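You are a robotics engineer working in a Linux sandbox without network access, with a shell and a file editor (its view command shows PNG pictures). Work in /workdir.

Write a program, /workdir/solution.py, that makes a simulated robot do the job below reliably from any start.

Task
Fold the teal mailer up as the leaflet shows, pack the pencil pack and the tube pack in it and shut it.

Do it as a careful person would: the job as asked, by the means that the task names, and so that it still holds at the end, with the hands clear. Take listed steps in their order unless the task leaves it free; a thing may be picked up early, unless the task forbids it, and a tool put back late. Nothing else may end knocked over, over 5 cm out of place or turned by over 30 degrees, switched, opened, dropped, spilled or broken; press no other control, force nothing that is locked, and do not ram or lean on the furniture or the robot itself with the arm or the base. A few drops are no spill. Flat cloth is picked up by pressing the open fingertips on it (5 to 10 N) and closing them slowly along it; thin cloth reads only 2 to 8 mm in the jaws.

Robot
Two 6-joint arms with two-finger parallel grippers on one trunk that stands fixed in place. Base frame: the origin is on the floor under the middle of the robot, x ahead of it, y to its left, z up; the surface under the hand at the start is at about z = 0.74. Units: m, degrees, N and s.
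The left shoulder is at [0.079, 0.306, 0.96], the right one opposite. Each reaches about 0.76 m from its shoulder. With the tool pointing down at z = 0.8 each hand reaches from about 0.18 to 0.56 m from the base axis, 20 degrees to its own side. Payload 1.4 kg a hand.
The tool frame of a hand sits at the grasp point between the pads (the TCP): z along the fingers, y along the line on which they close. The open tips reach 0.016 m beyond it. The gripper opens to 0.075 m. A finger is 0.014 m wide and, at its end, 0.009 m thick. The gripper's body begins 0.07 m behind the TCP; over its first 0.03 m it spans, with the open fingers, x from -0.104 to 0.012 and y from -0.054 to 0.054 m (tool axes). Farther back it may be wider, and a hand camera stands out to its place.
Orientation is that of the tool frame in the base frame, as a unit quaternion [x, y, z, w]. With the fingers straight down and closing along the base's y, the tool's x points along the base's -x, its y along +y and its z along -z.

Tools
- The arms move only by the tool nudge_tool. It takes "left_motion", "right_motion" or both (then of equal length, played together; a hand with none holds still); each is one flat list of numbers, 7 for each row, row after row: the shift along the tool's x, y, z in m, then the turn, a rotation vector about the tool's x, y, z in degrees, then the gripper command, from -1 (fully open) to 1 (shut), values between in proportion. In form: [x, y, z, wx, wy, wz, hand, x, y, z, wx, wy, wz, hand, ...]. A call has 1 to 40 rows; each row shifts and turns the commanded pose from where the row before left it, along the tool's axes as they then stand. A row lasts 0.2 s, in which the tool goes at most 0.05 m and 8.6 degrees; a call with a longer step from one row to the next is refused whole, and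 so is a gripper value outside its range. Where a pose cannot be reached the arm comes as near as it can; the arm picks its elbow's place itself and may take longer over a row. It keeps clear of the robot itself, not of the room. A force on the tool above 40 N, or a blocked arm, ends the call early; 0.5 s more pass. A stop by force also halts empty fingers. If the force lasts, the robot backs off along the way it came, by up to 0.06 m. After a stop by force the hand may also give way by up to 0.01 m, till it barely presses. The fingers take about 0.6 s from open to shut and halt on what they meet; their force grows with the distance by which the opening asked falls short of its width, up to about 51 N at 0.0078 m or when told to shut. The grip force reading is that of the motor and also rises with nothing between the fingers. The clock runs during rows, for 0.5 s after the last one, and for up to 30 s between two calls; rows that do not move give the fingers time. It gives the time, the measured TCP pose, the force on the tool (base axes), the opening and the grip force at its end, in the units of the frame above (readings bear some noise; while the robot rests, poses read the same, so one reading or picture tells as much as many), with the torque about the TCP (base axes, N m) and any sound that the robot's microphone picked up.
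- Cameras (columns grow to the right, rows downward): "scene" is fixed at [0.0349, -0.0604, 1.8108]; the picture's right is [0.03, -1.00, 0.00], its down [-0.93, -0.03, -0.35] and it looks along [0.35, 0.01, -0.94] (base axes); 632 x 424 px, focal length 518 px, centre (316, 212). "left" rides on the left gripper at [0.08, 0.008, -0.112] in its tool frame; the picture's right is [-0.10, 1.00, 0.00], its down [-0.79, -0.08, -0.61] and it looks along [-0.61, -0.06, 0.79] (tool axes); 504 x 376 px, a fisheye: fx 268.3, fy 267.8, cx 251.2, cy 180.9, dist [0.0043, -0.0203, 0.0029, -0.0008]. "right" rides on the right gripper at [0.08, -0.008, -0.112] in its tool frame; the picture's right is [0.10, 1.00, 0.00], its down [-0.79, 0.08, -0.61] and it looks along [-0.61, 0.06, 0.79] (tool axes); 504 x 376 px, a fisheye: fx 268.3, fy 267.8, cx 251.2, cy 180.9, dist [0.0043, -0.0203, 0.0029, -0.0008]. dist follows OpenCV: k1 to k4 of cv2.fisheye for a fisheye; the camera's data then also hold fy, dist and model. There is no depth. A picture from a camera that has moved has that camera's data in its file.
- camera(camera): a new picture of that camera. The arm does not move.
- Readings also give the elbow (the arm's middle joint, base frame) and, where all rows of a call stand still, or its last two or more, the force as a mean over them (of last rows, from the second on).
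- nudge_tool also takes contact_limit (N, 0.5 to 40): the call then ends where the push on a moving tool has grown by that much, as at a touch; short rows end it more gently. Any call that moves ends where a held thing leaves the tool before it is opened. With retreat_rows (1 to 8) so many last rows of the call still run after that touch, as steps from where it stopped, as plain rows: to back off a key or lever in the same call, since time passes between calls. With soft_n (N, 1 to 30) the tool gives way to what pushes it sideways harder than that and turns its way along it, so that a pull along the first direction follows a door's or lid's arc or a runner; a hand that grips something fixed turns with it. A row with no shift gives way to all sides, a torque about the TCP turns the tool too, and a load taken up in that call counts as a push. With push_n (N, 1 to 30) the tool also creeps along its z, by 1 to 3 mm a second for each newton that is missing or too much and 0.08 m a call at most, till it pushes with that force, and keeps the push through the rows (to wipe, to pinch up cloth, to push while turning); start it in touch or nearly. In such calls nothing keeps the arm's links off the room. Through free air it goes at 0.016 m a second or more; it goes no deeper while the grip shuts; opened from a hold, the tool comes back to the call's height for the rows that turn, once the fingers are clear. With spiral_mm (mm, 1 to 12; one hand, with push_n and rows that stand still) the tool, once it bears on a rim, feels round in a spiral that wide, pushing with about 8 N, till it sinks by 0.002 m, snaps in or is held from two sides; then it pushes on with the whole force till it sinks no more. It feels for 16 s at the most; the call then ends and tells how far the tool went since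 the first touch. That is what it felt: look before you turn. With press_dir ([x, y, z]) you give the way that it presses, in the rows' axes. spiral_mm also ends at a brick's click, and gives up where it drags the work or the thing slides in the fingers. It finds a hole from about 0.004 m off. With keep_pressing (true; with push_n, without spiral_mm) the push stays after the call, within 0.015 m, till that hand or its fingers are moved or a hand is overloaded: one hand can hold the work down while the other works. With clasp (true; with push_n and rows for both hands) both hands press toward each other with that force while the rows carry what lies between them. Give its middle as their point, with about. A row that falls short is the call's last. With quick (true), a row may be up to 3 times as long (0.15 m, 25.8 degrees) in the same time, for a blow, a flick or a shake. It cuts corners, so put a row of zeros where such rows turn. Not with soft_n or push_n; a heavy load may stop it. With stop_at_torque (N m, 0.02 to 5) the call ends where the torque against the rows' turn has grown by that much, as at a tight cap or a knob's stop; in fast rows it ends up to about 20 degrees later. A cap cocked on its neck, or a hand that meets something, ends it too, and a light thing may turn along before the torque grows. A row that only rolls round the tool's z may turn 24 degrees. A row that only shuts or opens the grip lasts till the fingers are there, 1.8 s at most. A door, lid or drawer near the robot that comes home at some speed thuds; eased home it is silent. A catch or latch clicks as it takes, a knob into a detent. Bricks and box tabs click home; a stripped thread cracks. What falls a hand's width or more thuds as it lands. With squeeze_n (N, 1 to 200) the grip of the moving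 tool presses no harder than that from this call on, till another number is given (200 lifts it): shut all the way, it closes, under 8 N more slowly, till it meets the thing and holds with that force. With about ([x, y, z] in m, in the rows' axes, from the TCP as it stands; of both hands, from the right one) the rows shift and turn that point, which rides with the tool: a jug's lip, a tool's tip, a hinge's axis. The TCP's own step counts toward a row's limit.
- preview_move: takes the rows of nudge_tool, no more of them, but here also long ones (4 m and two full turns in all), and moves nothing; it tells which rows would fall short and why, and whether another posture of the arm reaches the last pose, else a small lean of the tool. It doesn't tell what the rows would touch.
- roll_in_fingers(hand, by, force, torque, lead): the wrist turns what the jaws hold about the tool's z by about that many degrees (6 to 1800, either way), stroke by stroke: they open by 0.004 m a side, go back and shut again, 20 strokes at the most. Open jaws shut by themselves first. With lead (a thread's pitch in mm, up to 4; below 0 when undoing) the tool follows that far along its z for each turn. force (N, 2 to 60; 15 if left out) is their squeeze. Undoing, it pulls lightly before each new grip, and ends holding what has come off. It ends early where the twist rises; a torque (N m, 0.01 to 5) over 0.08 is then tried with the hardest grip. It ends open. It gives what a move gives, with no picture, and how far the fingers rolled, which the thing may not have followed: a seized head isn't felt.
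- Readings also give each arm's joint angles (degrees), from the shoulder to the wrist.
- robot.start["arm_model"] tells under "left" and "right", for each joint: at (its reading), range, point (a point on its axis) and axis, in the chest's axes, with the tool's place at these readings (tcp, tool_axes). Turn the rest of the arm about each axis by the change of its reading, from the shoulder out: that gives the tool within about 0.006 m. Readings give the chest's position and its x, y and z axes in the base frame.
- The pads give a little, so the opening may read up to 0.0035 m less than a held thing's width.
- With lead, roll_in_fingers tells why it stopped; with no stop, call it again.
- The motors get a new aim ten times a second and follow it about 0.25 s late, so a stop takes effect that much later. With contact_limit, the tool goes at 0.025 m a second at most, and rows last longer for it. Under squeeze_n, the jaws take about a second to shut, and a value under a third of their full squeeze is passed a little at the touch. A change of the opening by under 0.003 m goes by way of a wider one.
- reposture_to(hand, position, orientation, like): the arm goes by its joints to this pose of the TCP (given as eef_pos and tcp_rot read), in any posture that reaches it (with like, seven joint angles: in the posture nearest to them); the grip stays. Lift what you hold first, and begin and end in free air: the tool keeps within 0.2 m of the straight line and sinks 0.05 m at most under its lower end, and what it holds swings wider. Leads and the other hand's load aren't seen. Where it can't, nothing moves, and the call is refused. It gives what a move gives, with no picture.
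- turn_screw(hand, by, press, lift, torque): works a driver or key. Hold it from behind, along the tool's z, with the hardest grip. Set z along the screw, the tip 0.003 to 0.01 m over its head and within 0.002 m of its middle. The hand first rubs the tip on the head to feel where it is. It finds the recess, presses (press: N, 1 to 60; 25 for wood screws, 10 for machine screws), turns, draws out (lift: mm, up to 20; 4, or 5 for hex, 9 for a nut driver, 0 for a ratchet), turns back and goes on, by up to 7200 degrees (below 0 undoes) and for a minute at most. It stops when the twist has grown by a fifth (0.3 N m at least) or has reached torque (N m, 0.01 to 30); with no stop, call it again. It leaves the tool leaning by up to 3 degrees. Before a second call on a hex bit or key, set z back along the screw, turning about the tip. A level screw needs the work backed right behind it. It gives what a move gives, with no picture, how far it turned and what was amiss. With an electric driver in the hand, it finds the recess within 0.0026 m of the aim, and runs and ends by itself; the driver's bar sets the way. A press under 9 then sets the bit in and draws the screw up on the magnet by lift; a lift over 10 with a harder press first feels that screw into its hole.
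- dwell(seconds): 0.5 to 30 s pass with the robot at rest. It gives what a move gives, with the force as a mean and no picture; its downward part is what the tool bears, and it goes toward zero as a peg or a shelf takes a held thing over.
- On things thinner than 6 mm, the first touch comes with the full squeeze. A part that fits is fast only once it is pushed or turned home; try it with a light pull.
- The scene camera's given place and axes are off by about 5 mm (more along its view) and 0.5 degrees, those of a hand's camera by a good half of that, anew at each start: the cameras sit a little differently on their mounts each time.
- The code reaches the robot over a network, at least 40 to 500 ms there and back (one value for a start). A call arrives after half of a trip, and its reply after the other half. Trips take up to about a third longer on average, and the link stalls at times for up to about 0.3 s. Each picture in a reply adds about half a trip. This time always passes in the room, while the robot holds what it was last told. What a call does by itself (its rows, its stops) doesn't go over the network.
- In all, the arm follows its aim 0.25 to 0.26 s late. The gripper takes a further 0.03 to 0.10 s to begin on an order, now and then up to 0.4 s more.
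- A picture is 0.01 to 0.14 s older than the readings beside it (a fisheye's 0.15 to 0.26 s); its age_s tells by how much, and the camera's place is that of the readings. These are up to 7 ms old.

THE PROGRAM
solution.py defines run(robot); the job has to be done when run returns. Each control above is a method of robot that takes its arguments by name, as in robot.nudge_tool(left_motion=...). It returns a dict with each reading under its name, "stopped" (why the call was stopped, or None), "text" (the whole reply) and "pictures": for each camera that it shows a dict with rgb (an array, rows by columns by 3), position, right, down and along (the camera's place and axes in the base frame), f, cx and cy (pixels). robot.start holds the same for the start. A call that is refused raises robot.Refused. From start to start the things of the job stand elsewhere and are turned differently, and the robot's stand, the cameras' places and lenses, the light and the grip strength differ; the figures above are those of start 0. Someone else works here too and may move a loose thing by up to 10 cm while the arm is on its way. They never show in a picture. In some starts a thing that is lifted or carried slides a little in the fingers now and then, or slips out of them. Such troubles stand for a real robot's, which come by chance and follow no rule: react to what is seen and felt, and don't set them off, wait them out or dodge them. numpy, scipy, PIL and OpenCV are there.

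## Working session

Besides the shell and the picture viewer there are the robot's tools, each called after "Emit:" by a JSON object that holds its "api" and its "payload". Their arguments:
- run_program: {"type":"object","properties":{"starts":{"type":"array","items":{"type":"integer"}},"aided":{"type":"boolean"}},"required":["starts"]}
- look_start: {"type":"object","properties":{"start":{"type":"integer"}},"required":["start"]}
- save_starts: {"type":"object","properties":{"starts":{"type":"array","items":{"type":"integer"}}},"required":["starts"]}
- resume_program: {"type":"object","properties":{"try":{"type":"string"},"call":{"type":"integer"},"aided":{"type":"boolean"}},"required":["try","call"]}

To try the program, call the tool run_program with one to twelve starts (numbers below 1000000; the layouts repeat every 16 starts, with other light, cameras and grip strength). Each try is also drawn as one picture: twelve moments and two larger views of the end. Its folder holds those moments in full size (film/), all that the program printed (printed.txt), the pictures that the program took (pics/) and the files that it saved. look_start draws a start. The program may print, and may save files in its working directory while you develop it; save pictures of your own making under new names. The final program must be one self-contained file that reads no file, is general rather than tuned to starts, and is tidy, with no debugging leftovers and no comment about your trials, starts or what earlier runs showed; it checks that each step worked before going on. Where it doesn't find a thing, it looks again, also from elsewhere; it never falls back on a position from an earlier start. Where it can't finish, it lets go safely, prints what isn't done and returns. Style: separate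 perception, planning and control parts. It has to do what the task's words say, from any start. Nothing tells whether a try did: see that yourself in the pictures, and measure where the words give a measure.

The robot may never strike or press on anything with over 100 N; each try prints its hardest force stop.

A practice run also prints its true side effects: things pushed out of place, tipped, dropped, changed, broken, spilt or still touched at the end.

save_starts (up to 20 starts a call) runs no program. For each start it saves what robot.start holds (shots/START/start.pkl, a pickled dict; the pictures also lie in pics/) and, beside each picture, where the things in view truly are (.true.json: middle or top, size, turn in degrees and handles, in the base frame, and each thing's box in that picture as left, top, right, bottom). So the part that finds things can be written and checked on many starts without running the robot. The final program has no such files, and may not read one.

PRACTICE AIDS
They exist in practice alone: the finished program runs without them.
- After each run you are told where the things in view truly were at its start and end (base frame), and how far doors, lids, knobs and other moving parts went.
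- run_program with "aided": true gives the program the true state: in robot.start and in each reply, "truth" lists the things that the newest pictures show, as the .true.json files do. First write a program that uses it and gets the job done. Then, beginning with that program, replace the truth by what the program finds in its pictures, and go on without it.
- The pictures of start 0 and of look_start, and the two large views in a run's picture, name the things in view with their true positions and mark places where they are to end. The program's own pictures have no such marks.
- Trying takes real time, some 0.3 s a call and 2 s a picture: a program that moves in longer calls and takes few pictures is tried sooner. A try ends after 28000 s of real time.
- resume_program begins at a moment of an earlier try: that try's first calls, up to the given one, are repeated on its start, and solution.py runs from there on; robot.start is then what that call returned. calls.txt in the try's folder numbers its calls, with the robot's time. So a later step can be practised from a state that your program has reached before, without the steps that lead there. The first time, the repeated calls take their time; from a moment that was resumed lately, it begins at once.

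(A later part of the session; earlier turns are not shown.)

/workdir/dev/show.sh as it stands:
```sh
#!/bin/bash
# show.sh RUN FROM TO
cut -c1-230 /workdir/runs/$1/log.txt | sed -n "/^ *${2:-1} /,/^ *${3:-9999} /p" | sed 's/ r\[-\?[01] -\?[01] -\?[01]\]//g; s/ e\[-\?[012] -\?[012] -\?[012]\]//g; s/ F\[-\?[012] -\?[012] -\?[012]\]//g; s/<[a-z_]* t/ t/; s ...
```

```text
truly, at the end (base frame, m): teal mailer middle [0.393, 0.045, 0.741], turned -82.0 degrees; pencil pack middle [0.395, 0.041, 0.751], turned 99.0 degrees; teal mailer inside top [0.397, 0.045, 0.743], turned -82.0 degrees; tube pack middle [0.393, 0.038, 0.768], turned 97.0 degrees; teal mailer left wall top middle [0.381, 0.129, 0.799], turned to 94.8 degrees (shut 90.0, open 0.0); teal mailer left outer wall middle [0.381, 0.132, 0.771], turned to 89.5 degrees (shut 90.0, open 0.0); teal mailer left inner wall middle [0.382, 0.125, 0.771], turned to 84.5 degrees (shut 90.0, open 0.0); teal mailer left lid wing middle [0.384, 0.116, 0.777], turned to 103.3 degrees (shut 90.0, open 0.0); teal mailer lid middle [0.393, 0.045, 0.798], turned to 90.4 degrees (shut 90.0, open 0.0); teal mailer right wall top middle [0.405, -0.04, 0.8], turned to 88.2 degrees (shut 90.0, open 0.0); teal mailer tuck flap middle [0.345, 0.038, 0.771], turned to 89.2 degrees (shut 90.0, open 0.0); teal mailer front wall middle [0.342, 0.038, 0.77], turned to 89.1 degrees (shut 90.0, open 0.0); teal mailer right outer wall middle [0.405, -0.043, 0.771], turned to 89.5 degrees (shut 90.0, open 0.0); teal mailer right inner wall middle [0.404, -0.036, 0.772], turned to 91.1 degrees (shut 90.0, open 0.0); teal mailer back wall middle [0.443, 0.052, 0.771], turned to 91.3 degrees (shut 90.0, open 0.0)
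truly, parts that move: teal mailer tuck flap turns from 90 (shut) to 0 (open) degrees: -0 at the start, -0.7 to 125.7 on the way, 89.2 at the end; teal mailer lid turns from 90 (shut) to 0 (open) degrees: -0 at the start, -84.2 to 90.6 on the way, 90.4 at the end; teal mailer right lid wing turns from 90 (shut) to 0 (open) degrees: 0 at the start, -0.3 to 172 on the way, 96.3 at the end; teal mailer left lid wing turns from 90 (shut) to 0 (open) degrees: 0 at the start, 0 to 172 on the way, 103.3 at the end; teal mailer back wall turns from 90 (shut) to 0 (open) degrees: -0 at the start, -0 to 163.7 on the way, 91.3 at the end; teal mailer right back ear turns from 90 (shut) to 0 (open) degrees: 0 at the start, -78.8 to 170.2 on the way, 89.5 at the end; teal mailer left back ear turns from 90 (shut) to 0 (open) degrees: 0 at the start, -78.8 to 171.2 on the way, 89.5 at the end; teal mailer right outer wall turns from 90 (shut) to 0 (open) degrees: -0 at the start, -0 to 90.5 on the way, 89.5 at the end
call 27 bend:2<release [481 -75 62] lid=3 tuck=55 pen[551 300 748 153 0] tub[566 -289 748 9 0]
Setback while trying to stand the front wall: the left hand fell short: row 1 (row 1: the arm would meet the robot's body; short by 0.009 m and 1.0 degrees)
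END 0@0 1@7 2@113 3@137 4@191 5@230 6@243 7@257 n 312 t850 wall1650 [393 45 -82] back=91* be+=90* be-=90 front=89 fe+=89 fe-=89 in+=91* in-=84 lid=90 out+=90 out-=90 top+=88 top-=95 tuck=89 wing+=96* wing-=103 pen[4 1 11 1 0]in tub[7 -1 28 -1 0]in

start 118: the program ran to its end; ended at 953 s after 328 calls; force stops 0; side effects: none; picture: runs/090_start118/film.png
truly, at the start (base frame, m): teal mailer middle [0.419, -0.023, 0.742], turned -88.0 degrees; pencil pack middle [0.596, 0.212, 0.748], turned -102.0 degrees; teal mailer inside top [0.423, -0.023, 0.743], turned -88.0 degrees; tube pack middle [0.58, -0.294, 0.748], turned -120.0 degrees; teal mailer left inner wall middle [0.414, 0.158, 0.742], turned to 0.0 degrees (shut 90.0, open 0.0); teal mailer right inner wall middle [0.424, -0.204, 0.742], turned to 0.0 degrees (shut 90.0, open 0.0); teal mailer left wall top middle [0.415, 0.127, 0.742], turned to 0.0 degrees (shut 90.0, open 0.0); teal mailer left front ear middle [0.337, 0.082, 0.742], turned to -0.0 degrees (shut 90.0, open 0.0); teal mailer right wall top middle [0.423, -0.173, 0.742], turned to 0.0 degrees (shut 90.0, open 0.0)
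truly, at the end (base frame, m): teal mailer middle [0.393, 0.033, 0.741], turned -81.0 degrees; pencil pack middle [0.394, 0.035, 0.751], turned -81.0 degrees; teal mailer inside top [0.397, 0.033, 0.743], turned -81.0 degrees; tube pack middle [0.395, 0.023, 0.768], turned -81.0 degrees; teal mailer left wall top middle [0.379, 0.117, 0.8], turned to 90.4 degrees (shut 90.0, open 0.0); teal mailer left outer wall middle [0.379, 0.12, 0.771], turned to 89.5 degrees (shut 90.0, open 0.0); teal mailer left inner wall middle [0.38, 0.113, 0.771], turned to 88.9 degrees (shut 90.0, open 0.0); teal mailer left lid wing middle [0.382, 0.104, 0.777], turned to 103.3 degrees (shut 90.0, open 0.0); teal mailer right wall top middle [0.407, -0.051, 0.799], turned to 90.9 degrees (shut 90.0, open 0.0); teal mailer lid middle [0.393, 0.033, 0.797], turned to 91.2 degrees (shut 90.0, open 0.0); teal mailer right outer wall middle [0.408, -0.055, 0.771], turned to 89.5 degrees (shut 90.0, open 0.0); teal mailer front wall middle [0.342, 0.024, 0.77], turned to 89.1 degrees (shut 90.0, open 0.0); teal mailer tuck flap middle [0.345, 0.025, 0.77], turned to 88.3 degrees (shut 90.0, open 0.0); teal mailer right inner wall middle [0.406, -0.048, 0.771], turned to 88.4 degrees (shut 90.0, open 0.0); teal mailer back wall middle [0.443, 0.041, 0.771], turned to 91.3 degrees (shut 90.0, open 0.0)
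truly, parts that move: teal mailer left inner wall turns from 90 (shut) to 0 (open) degrees: 0 at the start, 0 to 109.7 on the way, 88.9 at the end; teal mailer right inner wall turns from 90 (shut) to 0 (open) degrees: 0 at the start, -0.1 to 107.5 on the way, 88.4 at the end; teal mailer left wall top turns from 90 (shut) to 0 (open) degrees: 0 at the start, -0.1 to 98.2 on the way, 90.4 at the end; teal mailer left front ear turns from 90 (shut) to 0 (open) degrees: -0 at the start, -9.8 to 172 on the way, 89.4 at the end; teal mailer right wall top turns from 90 (shut) to 0 (open) degrees: 0 at the start, -0.1 to 99 on the way, 90.9 at the end; teal mailer right front ear turns from 90 (shut) to 0 (open) degrees: -0 at the start, -10.5 to 171.9 on the way, 89.4 at the end; teal mailer right outer wall turns from 90 (shut) to 0 (open) degrees: -0 at the start, -0 to 90.5 on the way, 89.5 at the end; teal mailer left outer wall turns from 90 (shut) to 0 (open) degrees: -0 at the start, -0 to 90.5 on the way, 89.5 at the end
END 0@0 1@7 2@106 3@154 4@206 5@245 6@259 7@273 n 328 t952 wall1733 [393 33 -81] back=91* be+=90* be-=90 front=89 fe+=89 fe-=89 in+=88* in-=89 lid=91 out+=90 out-=90 top+=91 top-=90 tuck=88 wing+=97* wing-=103 pen[-2 1 11 -0 0]in tub[10 0 28 -0 0]in

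start 119: the program ran to its end; ended at 928 s after 304 calls; force stops 0; side effects: none; picture: runs/090_start119/film.png
truly, at the start (base frame, m): teal mailer middle [0.317, 0.066, 0.741], turned -131.0 degrees; pencil pack middle [0.396, 0.304, 0.748], turned 31.0 degrees; teal mailer inside top [0.32, 0.063, 0.743], turned -131.0 degrees; tube pack middle [0.466, -0.244, 0.748], turned 23.0 degrees; teal mailer right back ear middle [0.306, -0.067, 0.741], turned to 0.0 degrees (shut 90.0, open 0.0); teal mailer right outer wall middle [0.24, -0.023, 0.741], turned to -0.0 degrees (shut 90.0, open 0.0); teal mailer right wall top middle [0.219, -0.047, 0.741], turned to -0.0 degrees (shut 90.0, open 0.0); teal mailer right inner wall middle [0.198, -0.071, 0.741], turned to -0.0 degrees (shut 90.0, open 0.0); teal mailer left front ear middle [0.329, 0.198, 0.741], turned to -0.0 degrees (shut 90.0, open 0.0); teal mailer right lid wing middle [0.373, -0.113, 0.741], turned to 0.0 degrees (shut 90.0, open 0.0); teal mailer front wall middle [0.257, 0.118, 0.741], turned to 0.0 degrees (shut 90.0, open 0.0); teal mailer right front ear middle [0.187, 0.037, 0.741], turned to -0.0 degrees (shut 90.0, open 0.0); teal mailer back wall middle [0.378, 0.012, 0.741], turned to -0.0 degrees (shut 90.0, open 0.0); teal mailer left outer wall middle [0.395, 0.154, 0.741], turned to -0.0 degrees (shut 90.0, open 0.0); teal mailer lid middle [0.437, -0.04, 0.741], turned to -0.0 degrees (shut 90.0, open 0.0); teal mailer left wall top middle [0.416, 0.178, 0.741], turned to -0.0 degrees (shut 90.0, open 0.0)
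truly, at the end (base frame, m): teal mailer middle [0.37, 0.036, 0.741], turned -85.0 degrees; pencil pack middle [0.37, 0.038, 0.751], turned -85.0 degrees; teal mailer inside top [0.374, 0.036, 0.743], turned -85.0 degrees; tube pack middle [0.371, 0.024, 0.768], turned 94.0 degrees; teal mailer left wall top middle [0.363, 0.121, 0.799], turned to 92.7 degrees (shut 90.0, open 0.0); teal mailer left outer wall middle [0.362, 0.124, 0.771], turned to 89.5 degrees (shut 90.0, open 0.0); teal mailer left inner wall middle [0.363, 0.117, 0.771], turned to 86.6 degrees (shut 90.0, open 0.0); teal mailer left lid wing middle [0.365, 0.108, 0.777], turned to 103.3 degrees (shut 90.0, open 0.0); teal mailer right wall top middle [0.377, -0.049, 0.799], turned to 93.6 degrees (shut 90.0, open 0.0); teal mailer right outer wall middle [0.378, -0.053, 0.771], turned to 89.5 degrees (shut 90.0, open 0.0); teal mailer right inner wall middle [0.377, -0.045, 0.771], turned to 85.7 degrees (shut 90.0, open 0.0); teal mailer lid middle [0.37, 0.036, 0.797], turned to 91.2 degrees (shut 90.0, open 0.0); teal mailer front wall middle [0.318, 0.031, 0.77], turned to 89.1 degrees (shut 90.0, open 0.0); teal mailer tuck flap middle [0.321, 0.031, 0.77], turned to 88.3 degrees (shut 90.0, open 0.0); teal mailer back wall middle [0.421, 0.04, 0.771], turned to 91.3 degrees (shut 90.0, open 0.0)
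truly, parts that move: teal mailer right back ear turns from 90 (shut) to 0 (open) degrees: 0 at the start, -78.8 to 170.3 on the way, 89.5 at the end; teal mailer right outer wall turns from 90 (shut) to 0 (open) degrees: -0 at the start, -0 to 90.5 on the way, 89.5 at the end; teal mailer right wall top turns from 90 (shut) to 0 (open) degrees: -0 at the start, -0.1 to 98.8 on the way, 93.6 at the end; teal mailer right inner wall turns from 90 (shut) to 0 (open) degrees: -0 at the start, -0 to 101.2 on the way, 85.7 at the end; teal mailer left front ear turns from 90 (shut) to 0 (open) degrees: -0 at the start, -11.4 to 172 on the way, 89.4 at the end; teal mailer right lid wing turns from 90 (shut) to 0 (open) degrees: 0 at the start, -0.2 to 172 on the way, 97.9 at the end; teal mailer front wall turns from 90 (shut) to 0 (open) degrees: 0 at the start, 0 to 143.9 on the way, 89.1 at the end; teal mailer right front ear turns from 90 (shut) to 0 (open) degrees: -0 at the start, -11.4 to 169.7 on the way, 89.4 at the end
END 0@0 1@4 2@82 3@130 4@182 5@221 6@235 7@249 n 304 t927 wall1674 [370 36 -85] back=91* be+=90 be-=90 front=89* fe+=89* fe-=89 in+=86 in-=87 lid=91 out+=90 out-=90 top+=94 top-=93 tuck=88* wing+=98 wing-=103 pen[-2 0 11 -0 0]in tub[12 -0 28 -1 0]in

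start 120: the program ran to its end; ended at 971 s after 352 calls; force stops 0; side effects: none; picture: runs/090_start120/film.png
truly, at the start (base frame, m): teal mailer middle [0.302, -0.113, 0.741], turned -81.0 degrees; pencil pack middle [0.283, 0.226, 0.748], turned -61.0 degrees; teal mailer inside top [0.306, -0.112, 0.743], turned -81.0 degrees; tube pack middle [0.562, -0.282, 0.748], turned -2.0 degrees; teal mailer left inner wall middle [0.273, 0.066, 0.741], turned to -0.0 degrees (shut 90.0, open 0.0); teal mailer left wall top middle [0.278, 0.035, 0.741], turned to -0.0 degrees (shut 90.0, open 0.0); teal mailer left back ear middle [0.363, 0.006, 0.741], turned to 0.0 degrees (shut 90.0, open 0.0); teal mailer left outer wall middle [0.284, 0.003, 0.741], turned to -0.0 degrees (shut 90.0, open 0.0); teal mailer left lid wing middle [0.444, 0.009, 0.741], turned to 0.0 degrees (shut 90.0, open 0.0); teal mailer left front ear middle [0.207, -0.019, 0.741], turned to -0.0 degrees (shut 90.0, open 0.0); teal mailer back wall middle [0.382, -0.1, 0.741], turned to -0.0 degrees (shut 90.0, open 0.0); teal mailer lid middle [0.46, -0.088, 0.741], turned to -0.0 degrees (shut 90.0, open 0.0); teal mailer front wall middle [0.223, -0.126, 0.741], turned to 0.0 degrees (shut 90.0, open 0.0); teal mailer tuck flap middle [0.534, -0.076, 0.741], turned to -0.0 degrees (shut 90.0, open 0.0); teal mailer right back ear middle [0.397, -0.206, 0.741], turned to 0.0 degrees (shut 90.0, open 0.0); teal mailer right inner wall middle [0.331, -0.292, 0.741], turned to -0.0 degrees (shut 90.0, open 0.0)
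truly, at the end (base frame, m): teal mailer middle [0.417, 0.033, 0.741], turned -86.0 degrees; pencil pack middle [0.42, 0.036, 0.751], turned -87.0 degrees; teal mailer inside top [0.421, 0.034, 0.743], turned -86.0 degrees; tube pack middle [0.423, 0.017, 0.768], turned 92.0 degrees; teal mailer left wall top middle [0.411, 0.118, 0.8], turned to 80.6 degrees (shut 90.0, open 0.0); teal mailer left outer wall middle [0.41, 0.122, 0.771], turned to 89.6 degrees (shut 90.0, open 0.0); teal mailer left inner wall middle [0.411, 0.114, 0.772], turned to 98.6 degrees (shut 90.0, open 0.0); teal mailer left lid wing middle [0.412, 0.105, 0.778], turned to 103.3 degrees (shut 90.0, open 0.0); teal mailer right wall top middle [0.423, -0.052, 0.8], turned to 82.1 degrees (shut 90.0, open 0.0); teal mailer lid middle [0.417, 0.033, 0.799], turned to 89.7 degrees (shut 90.0, open 0.0); teal mailer right inner wall middle [0.423, -0.048, 0.772], turned to 97.1 degrees (shut 90.0, open 0.0); teal mailer tuck flap middle [0.368, 0.03, 0.772], turned to 89.9 degrees (shut 90.0, open 0.0); teal mailer front wall middle [0.365, 0.03, 0.77], turned to 89.1 degrees (shut 90.0, open 0.0); teal mailer back wall middle [0.467, 0.037, 0.771], turned to 91.3 degrees (shut 90.0, open 0.0)
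truly, parts that move: teal mailer left inner wall turns from 90 (shut) to 0 (open) degrees: -0 at the start, -0.1 to 110.1 on the way, 98.6 at the end; teal mailer left wall top turns from 90 (shut) to 0 (open) degrees: -0 at the start, -0.1 to 98.3 on the way, 80.6 at the end; teal mailer left back ear turns from 90 (shut) to 0 (open) degrees: 0 at the start, -78.8 to 172 on the way, 89.5 at the end; teal mailer left outer wall turns from 90 (shut) to 0 (open) degrees: -0 at the start, -0 to 90.6 on the way, 89.6 at the end; teal mailer left lid wing turns from 90 (shut) to 0 (open) degrees: 0 at the start, 0 to 172 on the way, 103.3 at the end; teal mailer left front ear turns from 90 (shut) to 0 (open) degrees: -0 at the start, -12 to 172 on the way, 89.4 at the end; teal mailer back wall turns from 90 (shut) to 0 (open) degrees: -0 at the start, -0.5 to 163.5 on the way, 91.3 at the end; teal mailer lid turns from 90 (shut) to 0 (open) degrees: -0 at the start, -80 to 89.8 on the way, 89.7 at the end
call 190 double_up:11<roll_wall [382 -3 -92] back=88 be+=-41 be-=89 front=89 fe+=-2 fe-=89 in-=93 lid=-42* out-=89 top-=77 tuck=11* wing+=30* pen[415 358 748 1 0] tub[410 -460 748 -1 0]
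Setback while trying to fold the first side wall: the side wall is not doubled up in the jaws
END 0@0 1@8 2@107 3@144 4@229 5@268 6@283 7@297 n 352 t971 wall1833 [417 33 -86] back=91* be+=90* be-=90 front=89* fe+=89 fe-=89 in+=97 in-=99 lid=90 out+=90 out-=90 top+=82 top-=81 tuck=90* wing+=97 wing-=103 pen[-3 3 11 -1 0]in tub[16 5 28 -2 0]in
```

```bash
cd /workdir && cp -r src old/src_090; bash dev/show.sh 090_start120 176 229; echo; grep -n "stopped" runs/090_start114/log.txt | cut -c1-250; bash dev/show.sh 090_start117 200 221
```

```text
176 stand_back_wall:6 t482/962 [382 -5 -92] back=90 |L[-84 25 40] F[1 3 2] w1.4 g57 |R[60 -56 6] e[2 1 -3] F[-2 2 7] w2.5 g57 
177 stand_back_wall:7 t483/965 [382 -5 -92]  |L[-85 29 40] w29.6 |R[60 -56 6] e[2 1 -3] F[-0 0 6] w2.5 g57 
178 stand_back_wall:8 t485/967 [382 -5 -92] back=88 |L[-85 30 87] w29.6 |R[60 -56 6] e[2 1 -3] F[-1 1 6] w2.5 g57 
179 approach:7 t488/973 [382 -5 -92]  |L[-242 -9 60] w0.0 g44 |R[60 -56 6] e[2 1 -3] F[-1 0 7] w2.5 g57 
   180 LOOK left approach:8<roll_wall good n172 s0.88 a0.99 dM[-4 -3 0]   3.7s
181 roll_wall:6 t493/994 [382 -5 -92]  |L[-229 -11 16] w0.0 g44 |R[61 -55 6] e[2 1 -3] F[-1 1 6] w2.5 g57 
182 roll_wall:7 t495/997 [382 -6 -92]tilt8 out+=3 top+=5 |R[62 -54 17] e[2 2 4] F[-2 1 5] w2.5 g57 
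183 roll_wall:8 t497/1000 [382 -6 -92]tilt9  |L[-195 -11 29] w0.0 g44 
184 roll_wall:9 t499/1003 [382 -3 -91] in-=6 out+=1 out-=14 top+=1 top-=7 |R[60 -55 6] e[1 1 -3] F[1 0 9] w2.5 g57 
185 roll_wall:13 t502/1009 [382 -3 -91] out-=67 |L[-125 -8 85] e[1 1 3] w0.0 g44 |R[60 -55 6] e[2 1 -3] F[-1 -0 9] w2.5 g57 
186 roll_wall:13 t504/1012 [382 -3 -91] in-=11 out-=90 top-=21 |L[-95 -8 67] e[0 2 3] F[-4 -1 3] w35.7 |R[60 -55 6] e[2 1 -3] F[-1 -0 9] w2.5 g57 
187 roll_wall:18 t505/1015 [382 -3 -92] in-=8 top-=94 |L[-80 -8 47] e[-4 1 -2] w45.9 |R[60 -55 6] e[2 1 -3] F[-0 -0 10] w2.5 g57 
188 double_up:8 t508/1021 [382 -3 -91] in-=61 top-=98 |L[-82 -8 27] w33.4 g1 |R[60 -55 6] e[2 1 -3] F[1 -1 9] w2.5 g57 
189 double_up:9 t510/1025 [382 -3 -92] be-=94 fe-=95 in-=90 top-=77 |L[-80 -7 27] e[8 3 7] r[0 -3 0] F[-2 -2 6] w19.2 g18 |R[60 -55 6] e[2 1 -3] F[0 0 9] w2.5 g57 
190 double_up:10 t512/1029 [382 -3 -92] be-=89 fe-=89 in-=93 |L[-80 -6 22] e[6 4 3] r[1 -2 -0] F[2 0 3] w16.1 g5 |R[60 -55 6] e[2 1 -3] F[0 -2 10] w2.5 g57 
SETBACK double_up:11 the side wall is not doubled up in the jaws
191 let_go:6 t515/1035 [383 -3 -91] in-=109 top-=70 |L[-81 -20 111] w65.9 |R[60 -54 6] e[2 2 -3] F[2 -0 9] w2.5 g57 
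192 let_go:6 t518/1039 [385 -2 -91]  |R[88 -55 91] w26.4 
193 retire:6 t521/1041 [385 -2 -91]  |L[-388 -93 237] w75.0 
194 retire:6 t524/1044 [385 -2 -91]  |R[393 -67 233] w75.1 
195 retire:6 t527/1046 [385 -2 -91]  |L[-267 -89 237] e[1 0 3] w75.0 |R[273 -70 233] w75.1 
   196 LOOK left survey:4 good n64 s0.87 a0.93 dM[-5 -5 -0] in- 71/109 top- 49/70  6.0s
   197 LOOK right survey:4 sound n111 s0.89 a0.92 dM[-2 -2 1] in- 65/109 top- 48/70  9.0s
198 stands:3 t546/1092 [385 -2 -91]  |L[-80 -2 111] e[1 -2 -4] w0.1 g41 
   199 CHOOSE left stands:4<side_wall [61, -72] n119 s0.91 a0.99 dM[-1 -2 1]
200 press_ridge:3 t554/1118 [385 -2 -91]  |L[-81 -1 64] w0.1 g41 
201 press_ridge:5 t555/1119 [385 -2 -91]  |L[-81 -3 61] e[-0 -3 -1] F[1 1 6] w0.1 g41 
202 press_ridge:5 t556/1120 [385 -2 -91]  |L[-82 -4 59] e[-1 -4 -3] F[-0 -0 16] w0.1 g41 
203 press_ridge:5 t557/1122 [385 -2 -91]  |L[-82 -6 58] e[-1 -6 -4] F[0 -0 20] w0.1 g41 
204 press_ridge:8 t559/1124 [385 -3 -91]  |L[-80 0 114] w0.1 g41 
205 stands:3 t561/1125 [385 -3 -91]  |L[-80 0 114] w0.1 g41 
   206 CHOOSE left stands:4<side_wall [64, -81] n123 s0.91 a0.99 dM[-3 -2 1]
207 approach:7 t571/1146 [385 -3 -91]  |L[-85 -10 83] w29.9 
   208 LOOK left approach:8<hold_wall good n137 s0.81 a0.95 dM[-4 -3 -0] in- 95/108 top- 86/70 ['back'] 7.5s
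209 hold_wall:3 t580/1172 [385 -3 -91]  |L[-86 -9 12] w29.9 
210 hold_wall:4 t582/1175 [385 0 -91]  |L[-86 -9 12] w9.0 g34 
211 seat:5 t584/1178 [382 4 -91]tilt4 in-=103 top-=71 |L[-87 -11 21] w13.7 g1 
212 seat:7 t586/1182 [382 2 -92]tilt4 front=87 in-=109 |L[-87 -11 22] w8.7 g26 
213 seat:8 t588/1184 [383 1 -92]tilt4  |L[-86 -9 18] w8.7 g26 
214 seat:10 t589/1187 [383 1 -92]tilt1  |L[-88 -13 10] e[-3 -3 2] F[0 -2 18] w8.7 g26 
215 seat:5 t591/1190 [383 3 -92] in-=105 |L[-86 -10 21] w13.9 
216 seat:7 t594/1193 [384 1 -92]tilt1 in-=110 |L[-86 -10 23] w8.9 g26 
217 seat:8 t595/1196 [385 0 -92]tilt1  |L[-86 -9 20] F[0 -1 3] w8.9 g26 
218 seat:10 t597/1199 [385 0 -92]tilt1  |L[-86 -10 17] e[-2 0 9] F[-1 -1 21] w8.9 g25 
219 seat:5 t599/1202 [385 1 -92] front=85 top-=70 |L[-86 -10 22] w13.6 
220 seat:7 t601/1205 [385 1 -92]tilt1 front=82 |L[-86 -10 22] w8.4 g30 
221 seat:8 t603/1207 [385 1 -92]tilt1  |L[-86 -10 21] e[-1 -0 3] F[1 1 5] w8.4 g30 
222 seat:10 t604/1210 [385 1 -92]tilt1  |L[-87 -11 19] e[-3 -1 10] F[-1 -1 23] w8.4 g30 
223 seat:5 t606/1214 [385 2 -92] in-=108 top-=71 |L[-86 -10 23] w13.5 
224 seat:7 t609/1217 [385 0 -92]tilt1  |L[-85 -8 24] e[-1 2 3] w9.0 g8 
225 seat:8 t610/1219 [385 0 -92]tilt1  |L[-85 -8 23] e[-0 2 4] F[1 -0 5] w9.0 g9 
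226 seat:10 t612/1223 [384 2 -92] in-=99 top-=82 |L[-88 -12 5] e[-4 -2 -3] F[1 1 13] w9.4 g10 {'heard': 'click'}
227 let_go:6 t615/1226 [384 2 -92]  |L[-88 -28 86] w30.6 
228 stands:3 t619/1230 [384 2 -92]  |L[-82 -0 116] w0.1 g39 
   229 CHOOSE left stands:4<side_wall [60, -81] n84 s0.61 a0.99 dM[-2 -4 1]

100:87 tip_up:21<pinch t225/420 [379 37 -1]  |L[-39 185 2] e[-4 2 1] r[1 1 -0] F[-1 -1 1] w71.5 g0 {'stopped': 'stopped in row 1 (left hand): the force on the tool passed its limit at 40 N (the readings are from after the stop); the commanded pose is
200 roll_wall:13 t531/982 [363 -2 -90] in+=12 out+=90 top+=24 |L[-77 -9 9] F[-0 -2 10] w8.9 g36 |R[98 -11 67] F[3 -1 4] w35.6 
201 roll_wall:18 t533/985 [363 -2 -90] in+=8 top+=90 |L[-78 -9 9] F[0 -2 8] w8.9 g36 |R[83 -12 46] e[3 -1 -2] F[1 -1 3] w46.2 
202 let_go:6 t536/989 [363 -2 -90]  |L[-77 -25 87] w29.7 
203 retire:6 t539/994 [363 -1 -90]  |L[-388 -64 235] e[-1 2 3] w74.7 
204 double_up:8 t542/998 [362 -13 -89] in+=52 top+=99 |R[92 -13 27] e[7 -2 2] w33.0 g1 
205 double_up:9 t544/1001 [362 -10 -89] in+=86 top+=80 |R[95 -11 26] e[3 0 6] F[0 -0 4] w22.5 g11 
206 double_up:10 t546/1004 [363 -4 -89] in+=103 top+=71 |R[90 -9 23] e[0 2 5] F[-1 1 4] w12.8 g6 
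207 seat:8 t548/1007 [364 -2 -89] in+=108 |R[89 -10 23] e[-1 1 5] w9.4 g3 {'stopped': 'stopped in row 4 (right hand): the held thing left the tool; the commanded pose is now the measured one', 'stoppe
SETBACK seat:8<double_up stopped in row 4 (right hand): the held thing left the tool; the commanded pose is now the measured one
208 let_go:6 t551/1010 [364 -2 -89] in+=102 top+=77 |R[91 -23 111] w59.2 
209 _anchor:6 t552/1011 [364 -2 -89]  
210 retire:6 t556/1014 [364 -2 -89]  |R[394 -86 238] w74.9 
211 _anchor:6 t556/1015 [364 -2 -89]  
212 retire:6 t559/1017 [364 -2 -89]  |L[-265 -70 233] w74.7 |R[271 -82 238] w74.9 
   213 LOOK left survey:4 sound n67 s0.87 a0.89 dM[-7 5 0] in+ 62/102 top+ 49/77  12.0s
   214 LOOK right survey:4 sound n55 s0.84 a0.90 dM[-3 4 0] in+ 63/102 top+ 50/77  7.5s
215 stands:3 t583/1082 [364 -2 -89]  |R[81 -1 111] e[-0 -1 -4] w0.1 g45 
   216 CHOOSE right stands:4<side_wall [64, -68] n130 s0.91 a0.98 dM[-4 6 0]
217 press_ridge:3 t590/1092 [364 -2 -89]  |R[81 0 66] w0.1 g44 
218 press_ridge:5 t591/1094 [364 -2 -89] in+=99 top+=81 |R[82 -1 63] F[-1 -0 8] w0.1 g44 {'heard': 'click'}
219 press_ridge:8 t593/1096 [364 -2 -89]  |R[81 1 115] w0.1 g44 
220 stands:3 t595/1097 [364 -2 -89]  |R[81 1 115] w0.1 g44 
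   221 CHOOSE right stands:4<side_wall [63, -76] n130 s0.90 a0.98 dM[-4 7 0]
```

```bash
cd /workdir && sed -n 175,324p src/b3_strokes.py; bash dev/show.sh 090_start116 20 34
```

```text
    R = turn(EX, wall - 90)
    return at(M, R @ [0, -24, 40] + [85, 51.5, 1.5 + up], R @ aim(0, -25, -90), side, opening, (0, -press / 2, -press))


# The three creases of a side flap; the fingertip's distance along the inner wall; lean; opening; push.
SIDE_KEYS = {
    "lift": [(22, 10, 8, 44, 60, 0, 0.6), (38, 13, 10, 43, 60, 0, 0.7), (52, 15, 11, 37, 54, 0, 0.8),
             (62, 17, 10, 28, 44, 0, 1.0)],
    "stand": [(72, 18, 9, 20, 38, 20, 1.2), (90, 30, 14, 18, 36, 36, 2.5)],
    "over": [(90, 55, 18, 21, 34, 42, 3), (90, 75, 22, 27, 30, 46, 2.7)],
    "down": [(90, 85, 37, 33, 18, 45, 2.5), (90, 88, 57, 38, 2, 36, 2.5), (90, 86, 71, 41, -8, 33, 2)],
    "squeeze": [(90, 80, 100, 42, -8, 15.5, 0), (90, 85, 95, 42, 0, 9.7, 0)]}
SHUT, SPRUNG = (90, 86, 94), (50, 42, 66)


def side_creases(side, *angles):
    return {name + TAG[side]: angle for name, angle in zip(("outer", "top", "inner"), angles)}


def side_way(M, side, key, curl=0):
    """The inner finger on the inner wall, which may be curled up already; the other keeps outside the outer wall."""
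    outer, top, inner, along, lean, opening, push = key
    inner = max(inner, min(curl * (1.2 + push / 4), 48))
    normal = np.insert(ray(outer + top + inner - 90), 1, 0)
    u, w = [88, 1.5] + 58.3 * ray(outer) + 6.7 * ray(outer + top) + along * ray(outer + top + inner)
    R = turn(EY, lean) @ aim(0, -12, -90)
    corner = min((np.array([0, opening / 2 + y, 0]) for y in (0, 8)), key=lambda c: R @ c @ normal)
    return at(M, [u, -10, w] + 1.5 * normal - R @ corner, R, side, opening, -push * normal)


def side_ways(M, side, part, curl=0):
    return [side_way(M, side, key, curl) for key in SIDE_KEYS[part]]


def side_tip(M, side, u, w):
    return at(M, (u, -10, w), turn(EY, 52) @ aim(0, -12, -90), side)


def sprung_ways(M, side):
    """Open jaws come astride a side flap that has sprung open, and the outer finger pushes it upright."""
    return [at(M, (u, -10, w), turn(EY, lean) @ aim(0, -12, -90), side, opening, (-push, 0, 0),
               (0, -opening / 2 * MM, TIP))
            for u, w, lean, opening, push in ((134, 35, 35, 75, 0), (100, 30, 30, 75, 2), (91, 26, 30, 75, 3),
                                              (90, 26, 25, 50, 3))]


def tilted(M, side, degrees):
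    """The mailer raised on this side, about the other end of its floor."""
    edge, R = np.array([-side * HALF_LENGTH, 0, 0]), turn(EY, -side * degrees)
    return M @ pose(edge - R @ edge, R)


def wall_hold(M, side, opening, up=0, press=0):
    """Jaws astride a finished side wall."""
    return Way(shifted(side_ways(M, side, "squeeze")[-1].T, UP * up * MM), opening * MM, -UP * press)


def ridge_way(M, side, w, press=0):
    return at(M, (81, 0, w), aim(15, -12, 0), side, 0, (0, 0, -press))


def lid_frame(back, lid):
    """From the lid's crease: u, along the lid, and toward its inner face."""
    return pose(np.array([0, *([51.5, 1.5] + 58 * ray(back))]) * MM, turn(EX, back + lid))


def raise_lid_ways(M, lid):
    """Open jaws slide over the lid's right edge, stand it up and clamp it."""
    def way(frame_, p, attitude, opening, rear=True, press=0):
        point = (0, -opening / 2 * MM * rear, TIP)
        return at(M, apply(frame_, np.array(p) * MM) / MM, aim(*attitude), 1, opening, (0, 0, -press), point)

    leaning, upright = lid_frame(89, lid - 89), lid_frame(89, 1)
    return {"astride": [way(leaning, (42, 72, -7), (60, 5, -42), 75, False)],
            "raise": [way(leaning, (52, 70, -12), (57, 4, -34), 70),
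                      way(lid_frame(89, -25), (52, 60, -5), (51, 2, -18), 60),
                      way(upright, (50, 55, -2), (45, 0, 0), 40)],
            "clamp": [way(upright, (50, 55, 0), (45, 0, 0), 0)],
            "hold": [way(upright, (50, 55, 0), (45, 0, 0), 0, press=7)]}


class Wing:
    """How a hand rolls one of the lid's wings flat against the lid, and then holds the lid there."""

    def __init__(self, side, lean, roll, along, clamp):
        self.side, self.lean, self.roll, self.along, self.clamp = side, lean, roll, along, clamp
        self.name, self.hand = "wing" + TAG[side], HAND_AT[side]

    def on_lid(self, M, p, lid=0, opening=0, force=(0, 0, 0)):
        L = lid_frame(90, lid)
        return at(M, apply(L, np.array(p) * MM) / MM, turn(EX, lid) @ aim(self.lean, 0, self.roll), self.side, opening,
                  L[:3, :3] @ force)

    def key(self, M, lid, angle, radius=35, push=1, behind=13):
        """One finger on the wing's outer face, clear of the side wall; the other keeps behind the lid."""
        u, inward = 77 + radius * cosd(angle) + 1.5 * sind(angle), radius * sind(angle) - 1.5 * cosd(angle)
        along, pad = self.along + max(lid, 0) / 5, inward - 8 * np.clip((105 - angle) / 30, 0, 1)
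        rear = min(pad, -behind)
        force = push * (angle > 0) * 1.7 * (0.4 * angle + 12) / radius * np.array([-sind(angle), 0, cosd(angle)])
        return self.on_lid(M, (u + 7 * cosd(self.lean), along - 7 * sind(self.lean), (pad + rear) / 2), lid,
                           pad - rear, force)

    def ways(self, M, lid=0):
        return {"above": [backed(self.key(M, lid, -20), 0.015, 0.04)], "behind": [self.key(M, lid, -20)],
                "turn": [self.key(M, lid, *key) for key in ((5, 34), (25, 36), (45, 39), (65, 39))],
                "roll": [self.key(M, lid, angle) for angle in (85, 105, 125)],
                "clamp": [self.key(M, lid, 140, 30, behind=10), self.on_lid(M, self.clamp, lid)],
                "hold": [self.on_lid(M, self.clamp, lid / 2), self.on_lid(M, self.clamp, force=(0, -2.5, 0))],
                "leave": [self.on_lid(M, self.clamp)] + [self.key(M, 0, angle, push=0) for angle in (140, 120, 95, 75)]
                + [Way(shifted(self.key(M, 0, 75).T, M[:3, :3] @ [self.side * 0.05, 0, 0.04]))]}


LEFT_WING, RIGHT_WING = Wing(-1, 62, 180, 62, (60, 60, 1.5)), Wing(1, 45, 0, 58, (52, 53, 1.5))


def tuck_way(M, lid, tuck, lean, radius=38, push=1, off=0):
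    """A shut fingertip on the tuck's outer face; the lid's angle counts from upright."""
    R, normal = aim(42, lean, 0), np.array([0, *ray(lid + tuck)])
    p = np.array([0, *([51.5, 59.5] + 99.5 * ray(90 + lid) + radius * ray(90 + lid + tuck))])
    force = -normal * push * (tuck > 0) * 2.7 * (0.4 * tuck + 12) / radius
    return at(M, p + normal * (1.5 + off - (tip_corners(R) @ normal).min()), R, 1, 0, force)


# The tuck flap's angle and the hand's lean; then, call by call, the lid's angle and the tuck flap's.
TUCK_KEYS = [(5, 4), (25, 4), (45, 3), (65, 0), (85, -3), (100, -6), (114, -8)]
STEER_KEYS = [[(lid, 114) for lid in range(5, 31, 5)], [(lid, 114) for lid in range(35, 56, 5)], [(60, 114), (64, 113)],
              [(68, 111), (71, 109)]]


def steer_ways(M, lid, tuck):
    """Both hands lower the lid: the left one turns it, the right one keeps the tuck bent in."""
    finger = tuck_way(M, lid, tuck, max(-8 - lid / 4, -22), 38 - lid / 8)
    clamp = LEFT_WING.on_lid(M, LEFT_WING.clamp, lid, force=(0, 0, (0.4 * lid + 12) / 20))
    clamp.force += -finger.force - 2 * UP
    return clamp, finger


def lid_top(M, v, w, press=0):
    return at(M, (0, v, w), aim(30, -10, 0), 1, 0, (0, 0, -press))


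def beside_lid(M):
    """Open jaws beside the box, their camera low enough to see a gap under the lid."""
    return at(M, (160, 0, 80), aim(28, 0, 0), 1, 75)


def square_ways(M, out, up=0, push=0):
    """A shut fingertip before the front wall and one behind the back wall."""
    return {HAND_AT[side]: at(M, (0, -side * (62 + out), 44 + up), aim(42, -2 - 6 * side, 0), side, 0,
                              (0, side * push, 0)) for side in (1, -1)}
   20 LOOK right approach:8<pinch good n95 s0.86 a0.99 dM[3 0 -1]   2.3s
21 retire:6 t96/301 [539 -40 61]  |R[-425 36 236] w75.1 
22 approach:7 t102/304 [539 -40 61]  |L[-1 283 14] w36.1 
   23 LOOK left approach:8<clamp good n124 s0.78 a0.96 dM[0 -2 -0]   2.6s
24 clamp:11 t107/314 [539 -40 61]  |L[0 251 3] w36.1 
25 clamp:12 t110/318 [546 -45 61] lid=2 tuck=57 |L[-1 219 36] e[-1 -6 6] r[-2 0 -0] w2.1 g34 
26 carry:2 t111/320 [484 -75 62] tuck=55 |L[-21 228 40] e[-1 -11 7] r[-2 0 1] w2.2 g34 
27 bend:2 t112/321 [481 -75 62]  |L[-1 217 38] e[-1 -9 8] w2.1 g33 {'left hand out of reach, approached as far as the arm can': "row 1 (row 1: the arm would meet the robot's body; short by 0.009 m and 
SETBACK bend:2 the left hand fell short: row 1 (row 1: the arm would meet the robot's body; short by 0.009 m and 1.0 degrees)
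28 let_go:6 t112/321 [481 -75 62]  |L[-1 217 38] e[0 -36 -80] w2.1 g33 {'left hand out of reach, approached as far as the arm can': "row 1 (row 1: the arm would meet the robot's body; short by 0.006
29 let_go:6 t115/323 [489 -80 62] lid=1 tuck=31 |L[-2 260 112] e[-1 8 -5] r[2 -0 -1] w25.7 
30 retire:6 t120/327 [489 -80 62]  |L[318 381 234] r[2 -0 -1] w74.7 
31 _anchor:6 t121/328 [489 -80 62]  
32 retire:6 t123/329 [489 -80 62]  |L[211 319 233] w74.7 |R[-250 49 234] e[4 -0 0] w75.1 
   33 LOOK left survey:4 good n108 s0.88 a0.99 dM[-0 -2 -1]   3.7s
   34 LOOK right survey:4 good n138 s0.97 a1.00 dM[1 -4 -1]   3.3s
```

Emit:
{"api": "run_program", "payload": {"starts": [121,122,123,124,125,126,127,128,129,130,131,134], "aided": true}}

```text
start 121: the program ran to its end; ended at 1298 s after 446 calls; force stops 1, the hardest at 40 N; side effects: none; picture: runs/091_start121/film.png
truly, at the start (base frame, m): teal mailer middle [0.497, 0.101, 0.741], turned -133.0 degrees; pencil pack middle [0.546, 0.373, 0.748], turned 124.0 degrees; teal mailer inside top [0.5, 0.098, 0.743], turned -133.0 degrees; tube pack middle [0.508, -0.16, 0.748], turned -11.0 degrees
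truly, at the end (base frame, m): teal mailer middle [0.417, 0.068, 0.741], turned -79.0 degrees; teal mailer left wall top middle [0.402, 0.152, 0.799], turned to 94.7 degrees (shut 90.0, open 0.0); teal mailer left outer wall middle [0.401, 0.155, 0.771], turned to 89.5 degrees (shut 90.0, open 0.0); teal mailer lid middle [0.418, 0.068, 0.797], turned to 91.5 degrees (shut 90.0, open 0.0); teal mailer front wall middle [0.366, 0.058, 0.77], turned to 89.4 degrees (shut 90.0, open 0.0); teal mailer tuck flap middle [0.369, 0.059, 0.77], turned to 88.0 degrees (shut 90.0, open 0.0); teal mailer back wall middle [0.467, 0.077, 0.771], turned to 91.0 degrees (shut 90.0, open 0.0); teal mailer right wall top middle [0.433, -0.016, 0.799], turned to 92.9 degrees (shut 90.0, open 0.0); teal mailer right front ear middle [0.404, -0.021, 0.769], turned to 89.4 degrees (shut 90.0, open 0.0); teal mailer right outer wall middle [0.433, -0.019, 0.771], turned to 89.5 degrees (shut 90.0, open 0.0)
truly, parts that move: teal mailer front wall turns from 90 (shut) to 0 (open) degrees: 0 at the start, -0.4 to 141 on the way, 89.4 at the end; teal mailer right front ear turns from 90 (shut) to 0 (open) degrees: -0 at the start, -5 to 172 on the way, 89.4 at the end; teal mailer left front ear turns from 90 (shut) to 0 (open) degrees: -0 at the start, -6.6 to 171.6 on the way, 89.4 at the end; teal mailer right inner wall turns from 90 (shut) to 0 (open) degrees: -0 at the start, -0.1 to 110.1 on the way, 86.4 at the end; teal mailer right outer wall turns from 90 (shut) to 0 (open) degrees: -0 at the start, -0.4 to 90.5 on the way, 89.5 at the end; teal mailer right wall top turns from 90 (shut) to 0 (open) degrees: -0 at the start, -0.1 to 97.7 on the way, 92.9 at the end; teal mailer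 left outer wall turns from 90 (shut) to 0 (open) degrees: -0 at the start, -0 to 90.5 on the way, 89.5 at the end; teal mailer right back ear turns from 90 (shut) to 0 (open) degrees: 0 at the start, -78.8 to 172 on the way, 89.5 at the end
call 353 shut:14 [407 60 -82] back=91 be+=89 be-=90* front=85 fe+=89* fe-=89* in+=86 in-=84 lid=92 out+=90 out-=90* top+=93 top-=95 tuck=88 wing+=96 wing-=103 pen[-1 -1 11 -1 0]in tub[5 0 28 -0 0]in
Setback while trying to shut the lid: the lid does not stay shut
call 389 shut:14 [412 64 -83] back=90 be+=89 be-=89 front=85 fe+=89* fe-=89* in+=86 in-=84 lid=93 out+=90 out-=90 top+=93 top-=95 tuck=86 wing+=96 wing-=103 pen[2 -6 11 -0 0]in tub[4 1 28 -0 0]in
Setback while trying to shut the lid: the lid does not stay shut
call 425 shut:14 [416 68 -84] back=86 be+=89 be-=89 front=85 fe+=89* fe-=89* in+=86 in-=84 lid=97 out+=90 out-=90 top+=93 top-=95 tuck=82 wing+=96 wing-=103 pen[6 -11 11 1 0]in tub[4 1 28 -0 0]in
Setback while trying to shut the lid: the lid does not stay shut
END 0@0 1@7 2@101 3@161 4@213 5@252 6@266 7@280 n 446 t1298 wall2072 [417 68 -79] back=91 be+=90* be-=90 front=89 fe+=89 fe-=89* in+=86* in-=85 lid=92 out+=90 out-=90 top+=93 top-=95 tuck=88 wing+=96* wing-=103 pen[5 -12 11 -4 0]in tub[4 1 28 -0 0]in

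start 122: the program ran to its end; ended at 757 s after 308 calls; force stops 1, the hardest at 40 N; side effects: none; picture: runs/091_start122/film.png
truly, at the start (base frame, m): teal mailer middle [0.434, 0.147, 0.742], turned -73.0 degrees; pencil pack middle [0.55, 0.419, 0.748], turned 118.0 degrees; teal mailer inside top [0.438, 0.148, 0.743], turned -73.0 degrees; tube pack middle [0.585, -0.052, 0.748], turned -85.0 degrees; teal mailer left inner wall middle [0.383, 0.32, 0.742], turned to 0.0 degrees (shut 90.0, open 0.0); teal mailer left wall top middle [0.392, 0.29, 0.742], turned to 0.0 degrees (shut 90.0, open 0.0); teal mailer left front ear middle [0.328, 0.227, 0.742], turned to -0.0 degrees (shut 90.0, open 0.0); teal mailer left outer wall middle [0.401, 0.259, 0.742], turned to -0.0 degrees (shut 90.0, open 0.0)
truly, at the end (base frame, m): teal mailer middle [0.413, 0.034, 0.741], turned -80.0 degrees; pencil pack middle [0.413, 0.032, 0.751], turned 99.0 degrees; teal mailer inside top [0.417, 0.035, 0.743], turned -80.0 degrees; tube pack middle [0.414, 0.021, 0.768], turned -81.0 degrees; teal mailer left wall top middle [0.399, 0.118, 0.799], turned to 90.6 degrees (shut 90.0, open 0.0); teal mailer left outer wall middle [0.398, 0.121, 0.771], turned to 89.5 degrees (shut 90.0, open 0.0); teal mailer left lid wing middle [0.401, 0.105, 0.778], turned to 103.3 degrees (shut 90.0, open 0.0); teal mailer right wall top middle [0.427, -0.05, 0.799], turned to 90.9 degrees (shut 90.0, open 0.0); teal mailer lid middle [0.413, 0.034, 0.799], turned to 89.7 degrees (shut 90.0, open 0.0); teal mailer tuck flap middle [0.365, 0.026, 0.772], turned to 89.9 degrees (shut 90.0, open 0.0); teal mailer right outer wall middle [0.428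, -0.053, 0.771], turned to 89.5 degrees (shut 90.0, open 0.0); teal mailer front wall middle [0.362, 0.025, 0.77], turned to 89.1 degrees (shut 90.0, open 0.0); teal mailer right inner wall middle [0.427, -0.046, 0.771], turned to 88.4 degrees (shut 90.0, open 0.0); teal mailer back wall middle [0.463, 0.043, 0.771], turned to 91.3 degrees (shut 90.0, open 0.0)
truly, parts that move: teal mailer left inner wall turns from 90 (shut) to 0 (open) degrees: 0 at the start, -0.1 to 105.7 on the way, 88.7 at the end; teal mailer left wall top turns from 90 (shut) to 0 (open) degrees: 0 at the start, -0.1 to 97.7 on the way, 90.6 at the end; teal mailer left front ear turns from 90 (shut) to 0 (open) degrees: -0 at the start, -10.5 to 171.8 on the way, 89.4 at the end; teal mailer left outer wall turns from 90 (shut) to 0 (open) degrees: -0 at the start, -0 to 90.5 on the way, 89.5 at the end; teal mailer front wall turns from 90 (shut) to 0 (open) degrees: -0 at the start, -0 to 142.7 on the way, 89.1 at the end; teal mailer left back ear turns from 90 (shut) to 0 (open) degrees: 0 at the start, -73.7 to 171.1 on the way, 89.5 at the end; teal mailer back wall turns from 90 (shut) to 0 (open) degrees: 0 at the start, 0 to 162.4 on the way, 91.3 at the end; teal mailer left lid wing turns from 90 (shut) to 0 (open) degrees: -0 at the start, -0 to 172 on the way, 103.3 at the end
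END 0@0 1@4 2@85 3@133 4@187 5@226 6@239 7@253 n 308 t757 wall1370 [413 34 -80] back=91* be+=90* be-=90 front=89 fe+=89 fe-=89 in+=88* in-=89 lid=90 out+=90 out-=90 top+=91 top-=91 tuck=90 wing+=96* wing-=103 pen[2 -0 11 -1 0]in tub[13 -1 28 -1 0]in

start 123: the program ran to its end; ended at 780 s after 281 calls; force stops 0; side effects: none; picture: runs/091_start123/film.png
truly, at the start (base frame, m): teal mailer middle [0.42, -0.096, 0.741], turned -115.0 degrees; pencil pack middle [0.562, 0.269, 0.748], turned -137.0 degrees; teal mailer inside top [0.424, -0.098, 0.743], turned -115.0 degrees; tube pack middle [0.618, -0.369, 0.748], turned 166.0 degrees; teal mailer right inner wall middle [0.343, -0.26, 0.741], turned to -0.0 degrees (shut 90.0, open 0.0); teal mailer right wall top middle [0.356, -0.232, 0.741], turned to -0.0 degrees (shut 90.0, open 0.0); teal mailer right outer wall middle [0.37, -0.202, 0.741], turned to -0.0 degrees (shut 90.0, open 0.0); teal mailer right back ear middle [0.446, -0.227, 0.741], turned to 0.0 degrees (shut 90.0, open 0.0); teal mailer right lid wing middle [0.523, -0.253, 0.741], turned to 0.0 degrees (shut 90.0, open 0.0)
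truly, at the end (base frame, m): teal mailer middle [0.415, 0.039, 0.741], turned -82.0 degrees; pencil pack middle [0.414, 0.038, 0.751], turned 98.0 degrees; teal mailer inside top [0.419, 0.04, 0.743], turned -82.0 degrees; tube pack middle [0.415, 0.03, 0.768], turned -82.0 degrees; teal mailer left wall top middle [0.402, 0.124, 0.8], turned to 87.6 degrees (shut 90.0, open 0.0); teal mailer left outer wall middle [0.402, 0.127, 0.771], turned to 89.5 degrees (shut 90.0, open 0.0); teal mailer left inner wall middle [0.403, 0.12, 0.772], turned to 91.7 degrees (shut 90.0, open 0.0); teal mailer left lid wing middle [0.404, 0.111, 0.778], turned to 103.3 degrees (shut 90.0, open 0.0); teal mailer lid middle [0.415, 0.039, 0.799], turned to 89.3 degrees (shut 90.0, open 0.0); teal mailer right wall top middle [0.427, -0.045, 0.799], turned to 93.0 degrees (shut 90.0, open 0.0); teal mailer tuck flap middle [0.366, 0.032, 0.773], turned to 90.3 degrees (shut 90.0, open 0.0); teal mailer front wall middle [0.363, 0.032, 0.77], turned to 89.1 degrees (shut 90.0, open 0.0); teal mailer right outer wall middle [0.427, -0.048, 0.771], turned to 89.5 degrees (shut 90.0, open 0.0); teal mailer right inner wall middle [0.426, -0.041, 0.771], turned to 86.3 degrees (shut 90.0, open 0.0); teal mailer back wall middle [0.465, 0.047, 0.771], turned to 91.3 degrees (shut 90.0, open 0.0)
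truly, parts that move: teal mailer right inner wall turns from 90 (shut) to 0 (open) degrees: -0 at the start, -0 to 107.3 on the way, 86.3 at the end; teal mailer right wall top turns from 90 (shut) to 0 (open) degrees: -0 at the start, -0.1 to 99.2 on the way, 93 at the end; teal mailer right outer wall turns from 90 (shut) to 0 (open) degrees: -0 at the start, -0.9 to 90.5 on the way, 89.5 at the end; teal mailer right back ear turns from 90 (shut) to 0 (open) degrees: 0 at the start, -78.8 to 170.5 on the way, 89.5 at the end; teal mailer right lid wing turns from 90 (shut) to 0 (open) degrees: 0 at the start, -0.1 to 172 on the way, 96.6 at the end; teal mailer right front ear turns from 90 (shut) to 0 (open) degrees: -0 at the start, -12.1 to 171.1 on the way, 89.4 at the end; teal mailer front wall turns from 90 (shut) to 0 (open) degrees: 0 at the start, 0 to 143.7 on the way, 89.1 at the end; teal mailer back wall turns from 90 (shut) to 0 (open) degrees: -0 at the start, -0 to 163.4 on the way, 91.3 at the end
END 0@0 1@4 2@59 3@107 4@159 5@198 6@212 7@226 n 281 t780 wall1352 [415 39 -82] back=91* be+=90* be-=90 front=89 fe+=89 fe-=89 in+=86* in-=92 lid=89 out+=90 out-=90 top+=93 top-=88 tuck=90 wing+=97* wing-=103 pen[1 -1 11 -0 0]in tub[9 -1 28 -0 0]in

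start 124: the program ran to its end; ended at 807 s after 299 calls; force stops 0; side effects: none; picture: runs/091_start124/film.png
truly, at the start (base frame, m): teal mailer middle [0.364, -0.069, 0.741], turned -70.0 degrees; pencil pack middle [0.457, 0.299, 0.748], turned 68.0 degrees; teal mailer inside top [0.367, -0.068, 0.743], turned -70.0 degrees; tube pack middle [0.619, -0.341, 0.748], turned -15.0 degrees; teal mailer right inner wall middle [0.426, -0.24, 0.741], turned to -0.0 degrees (shut 90.0, open 0.0); teal mailer right front ear middle [0.326, -0.197, 0.741], turned to -0.0 degrees (shut 90.0, open 0.0); teal mailer right wall top middle [0.415, -0.21, 0.741], turned to -0.0 degrees (shut 90.0, open 0.0); teal mailer right outer wall middle [0.404, -0.18, 0.741], turned to -0.0 degrees (shut 90.0, open 0.0); teal mailer left inner wall middle [0.302, 0.101, 0.741], turned to -0.0 degrees (shut 90.0, open 0.0)
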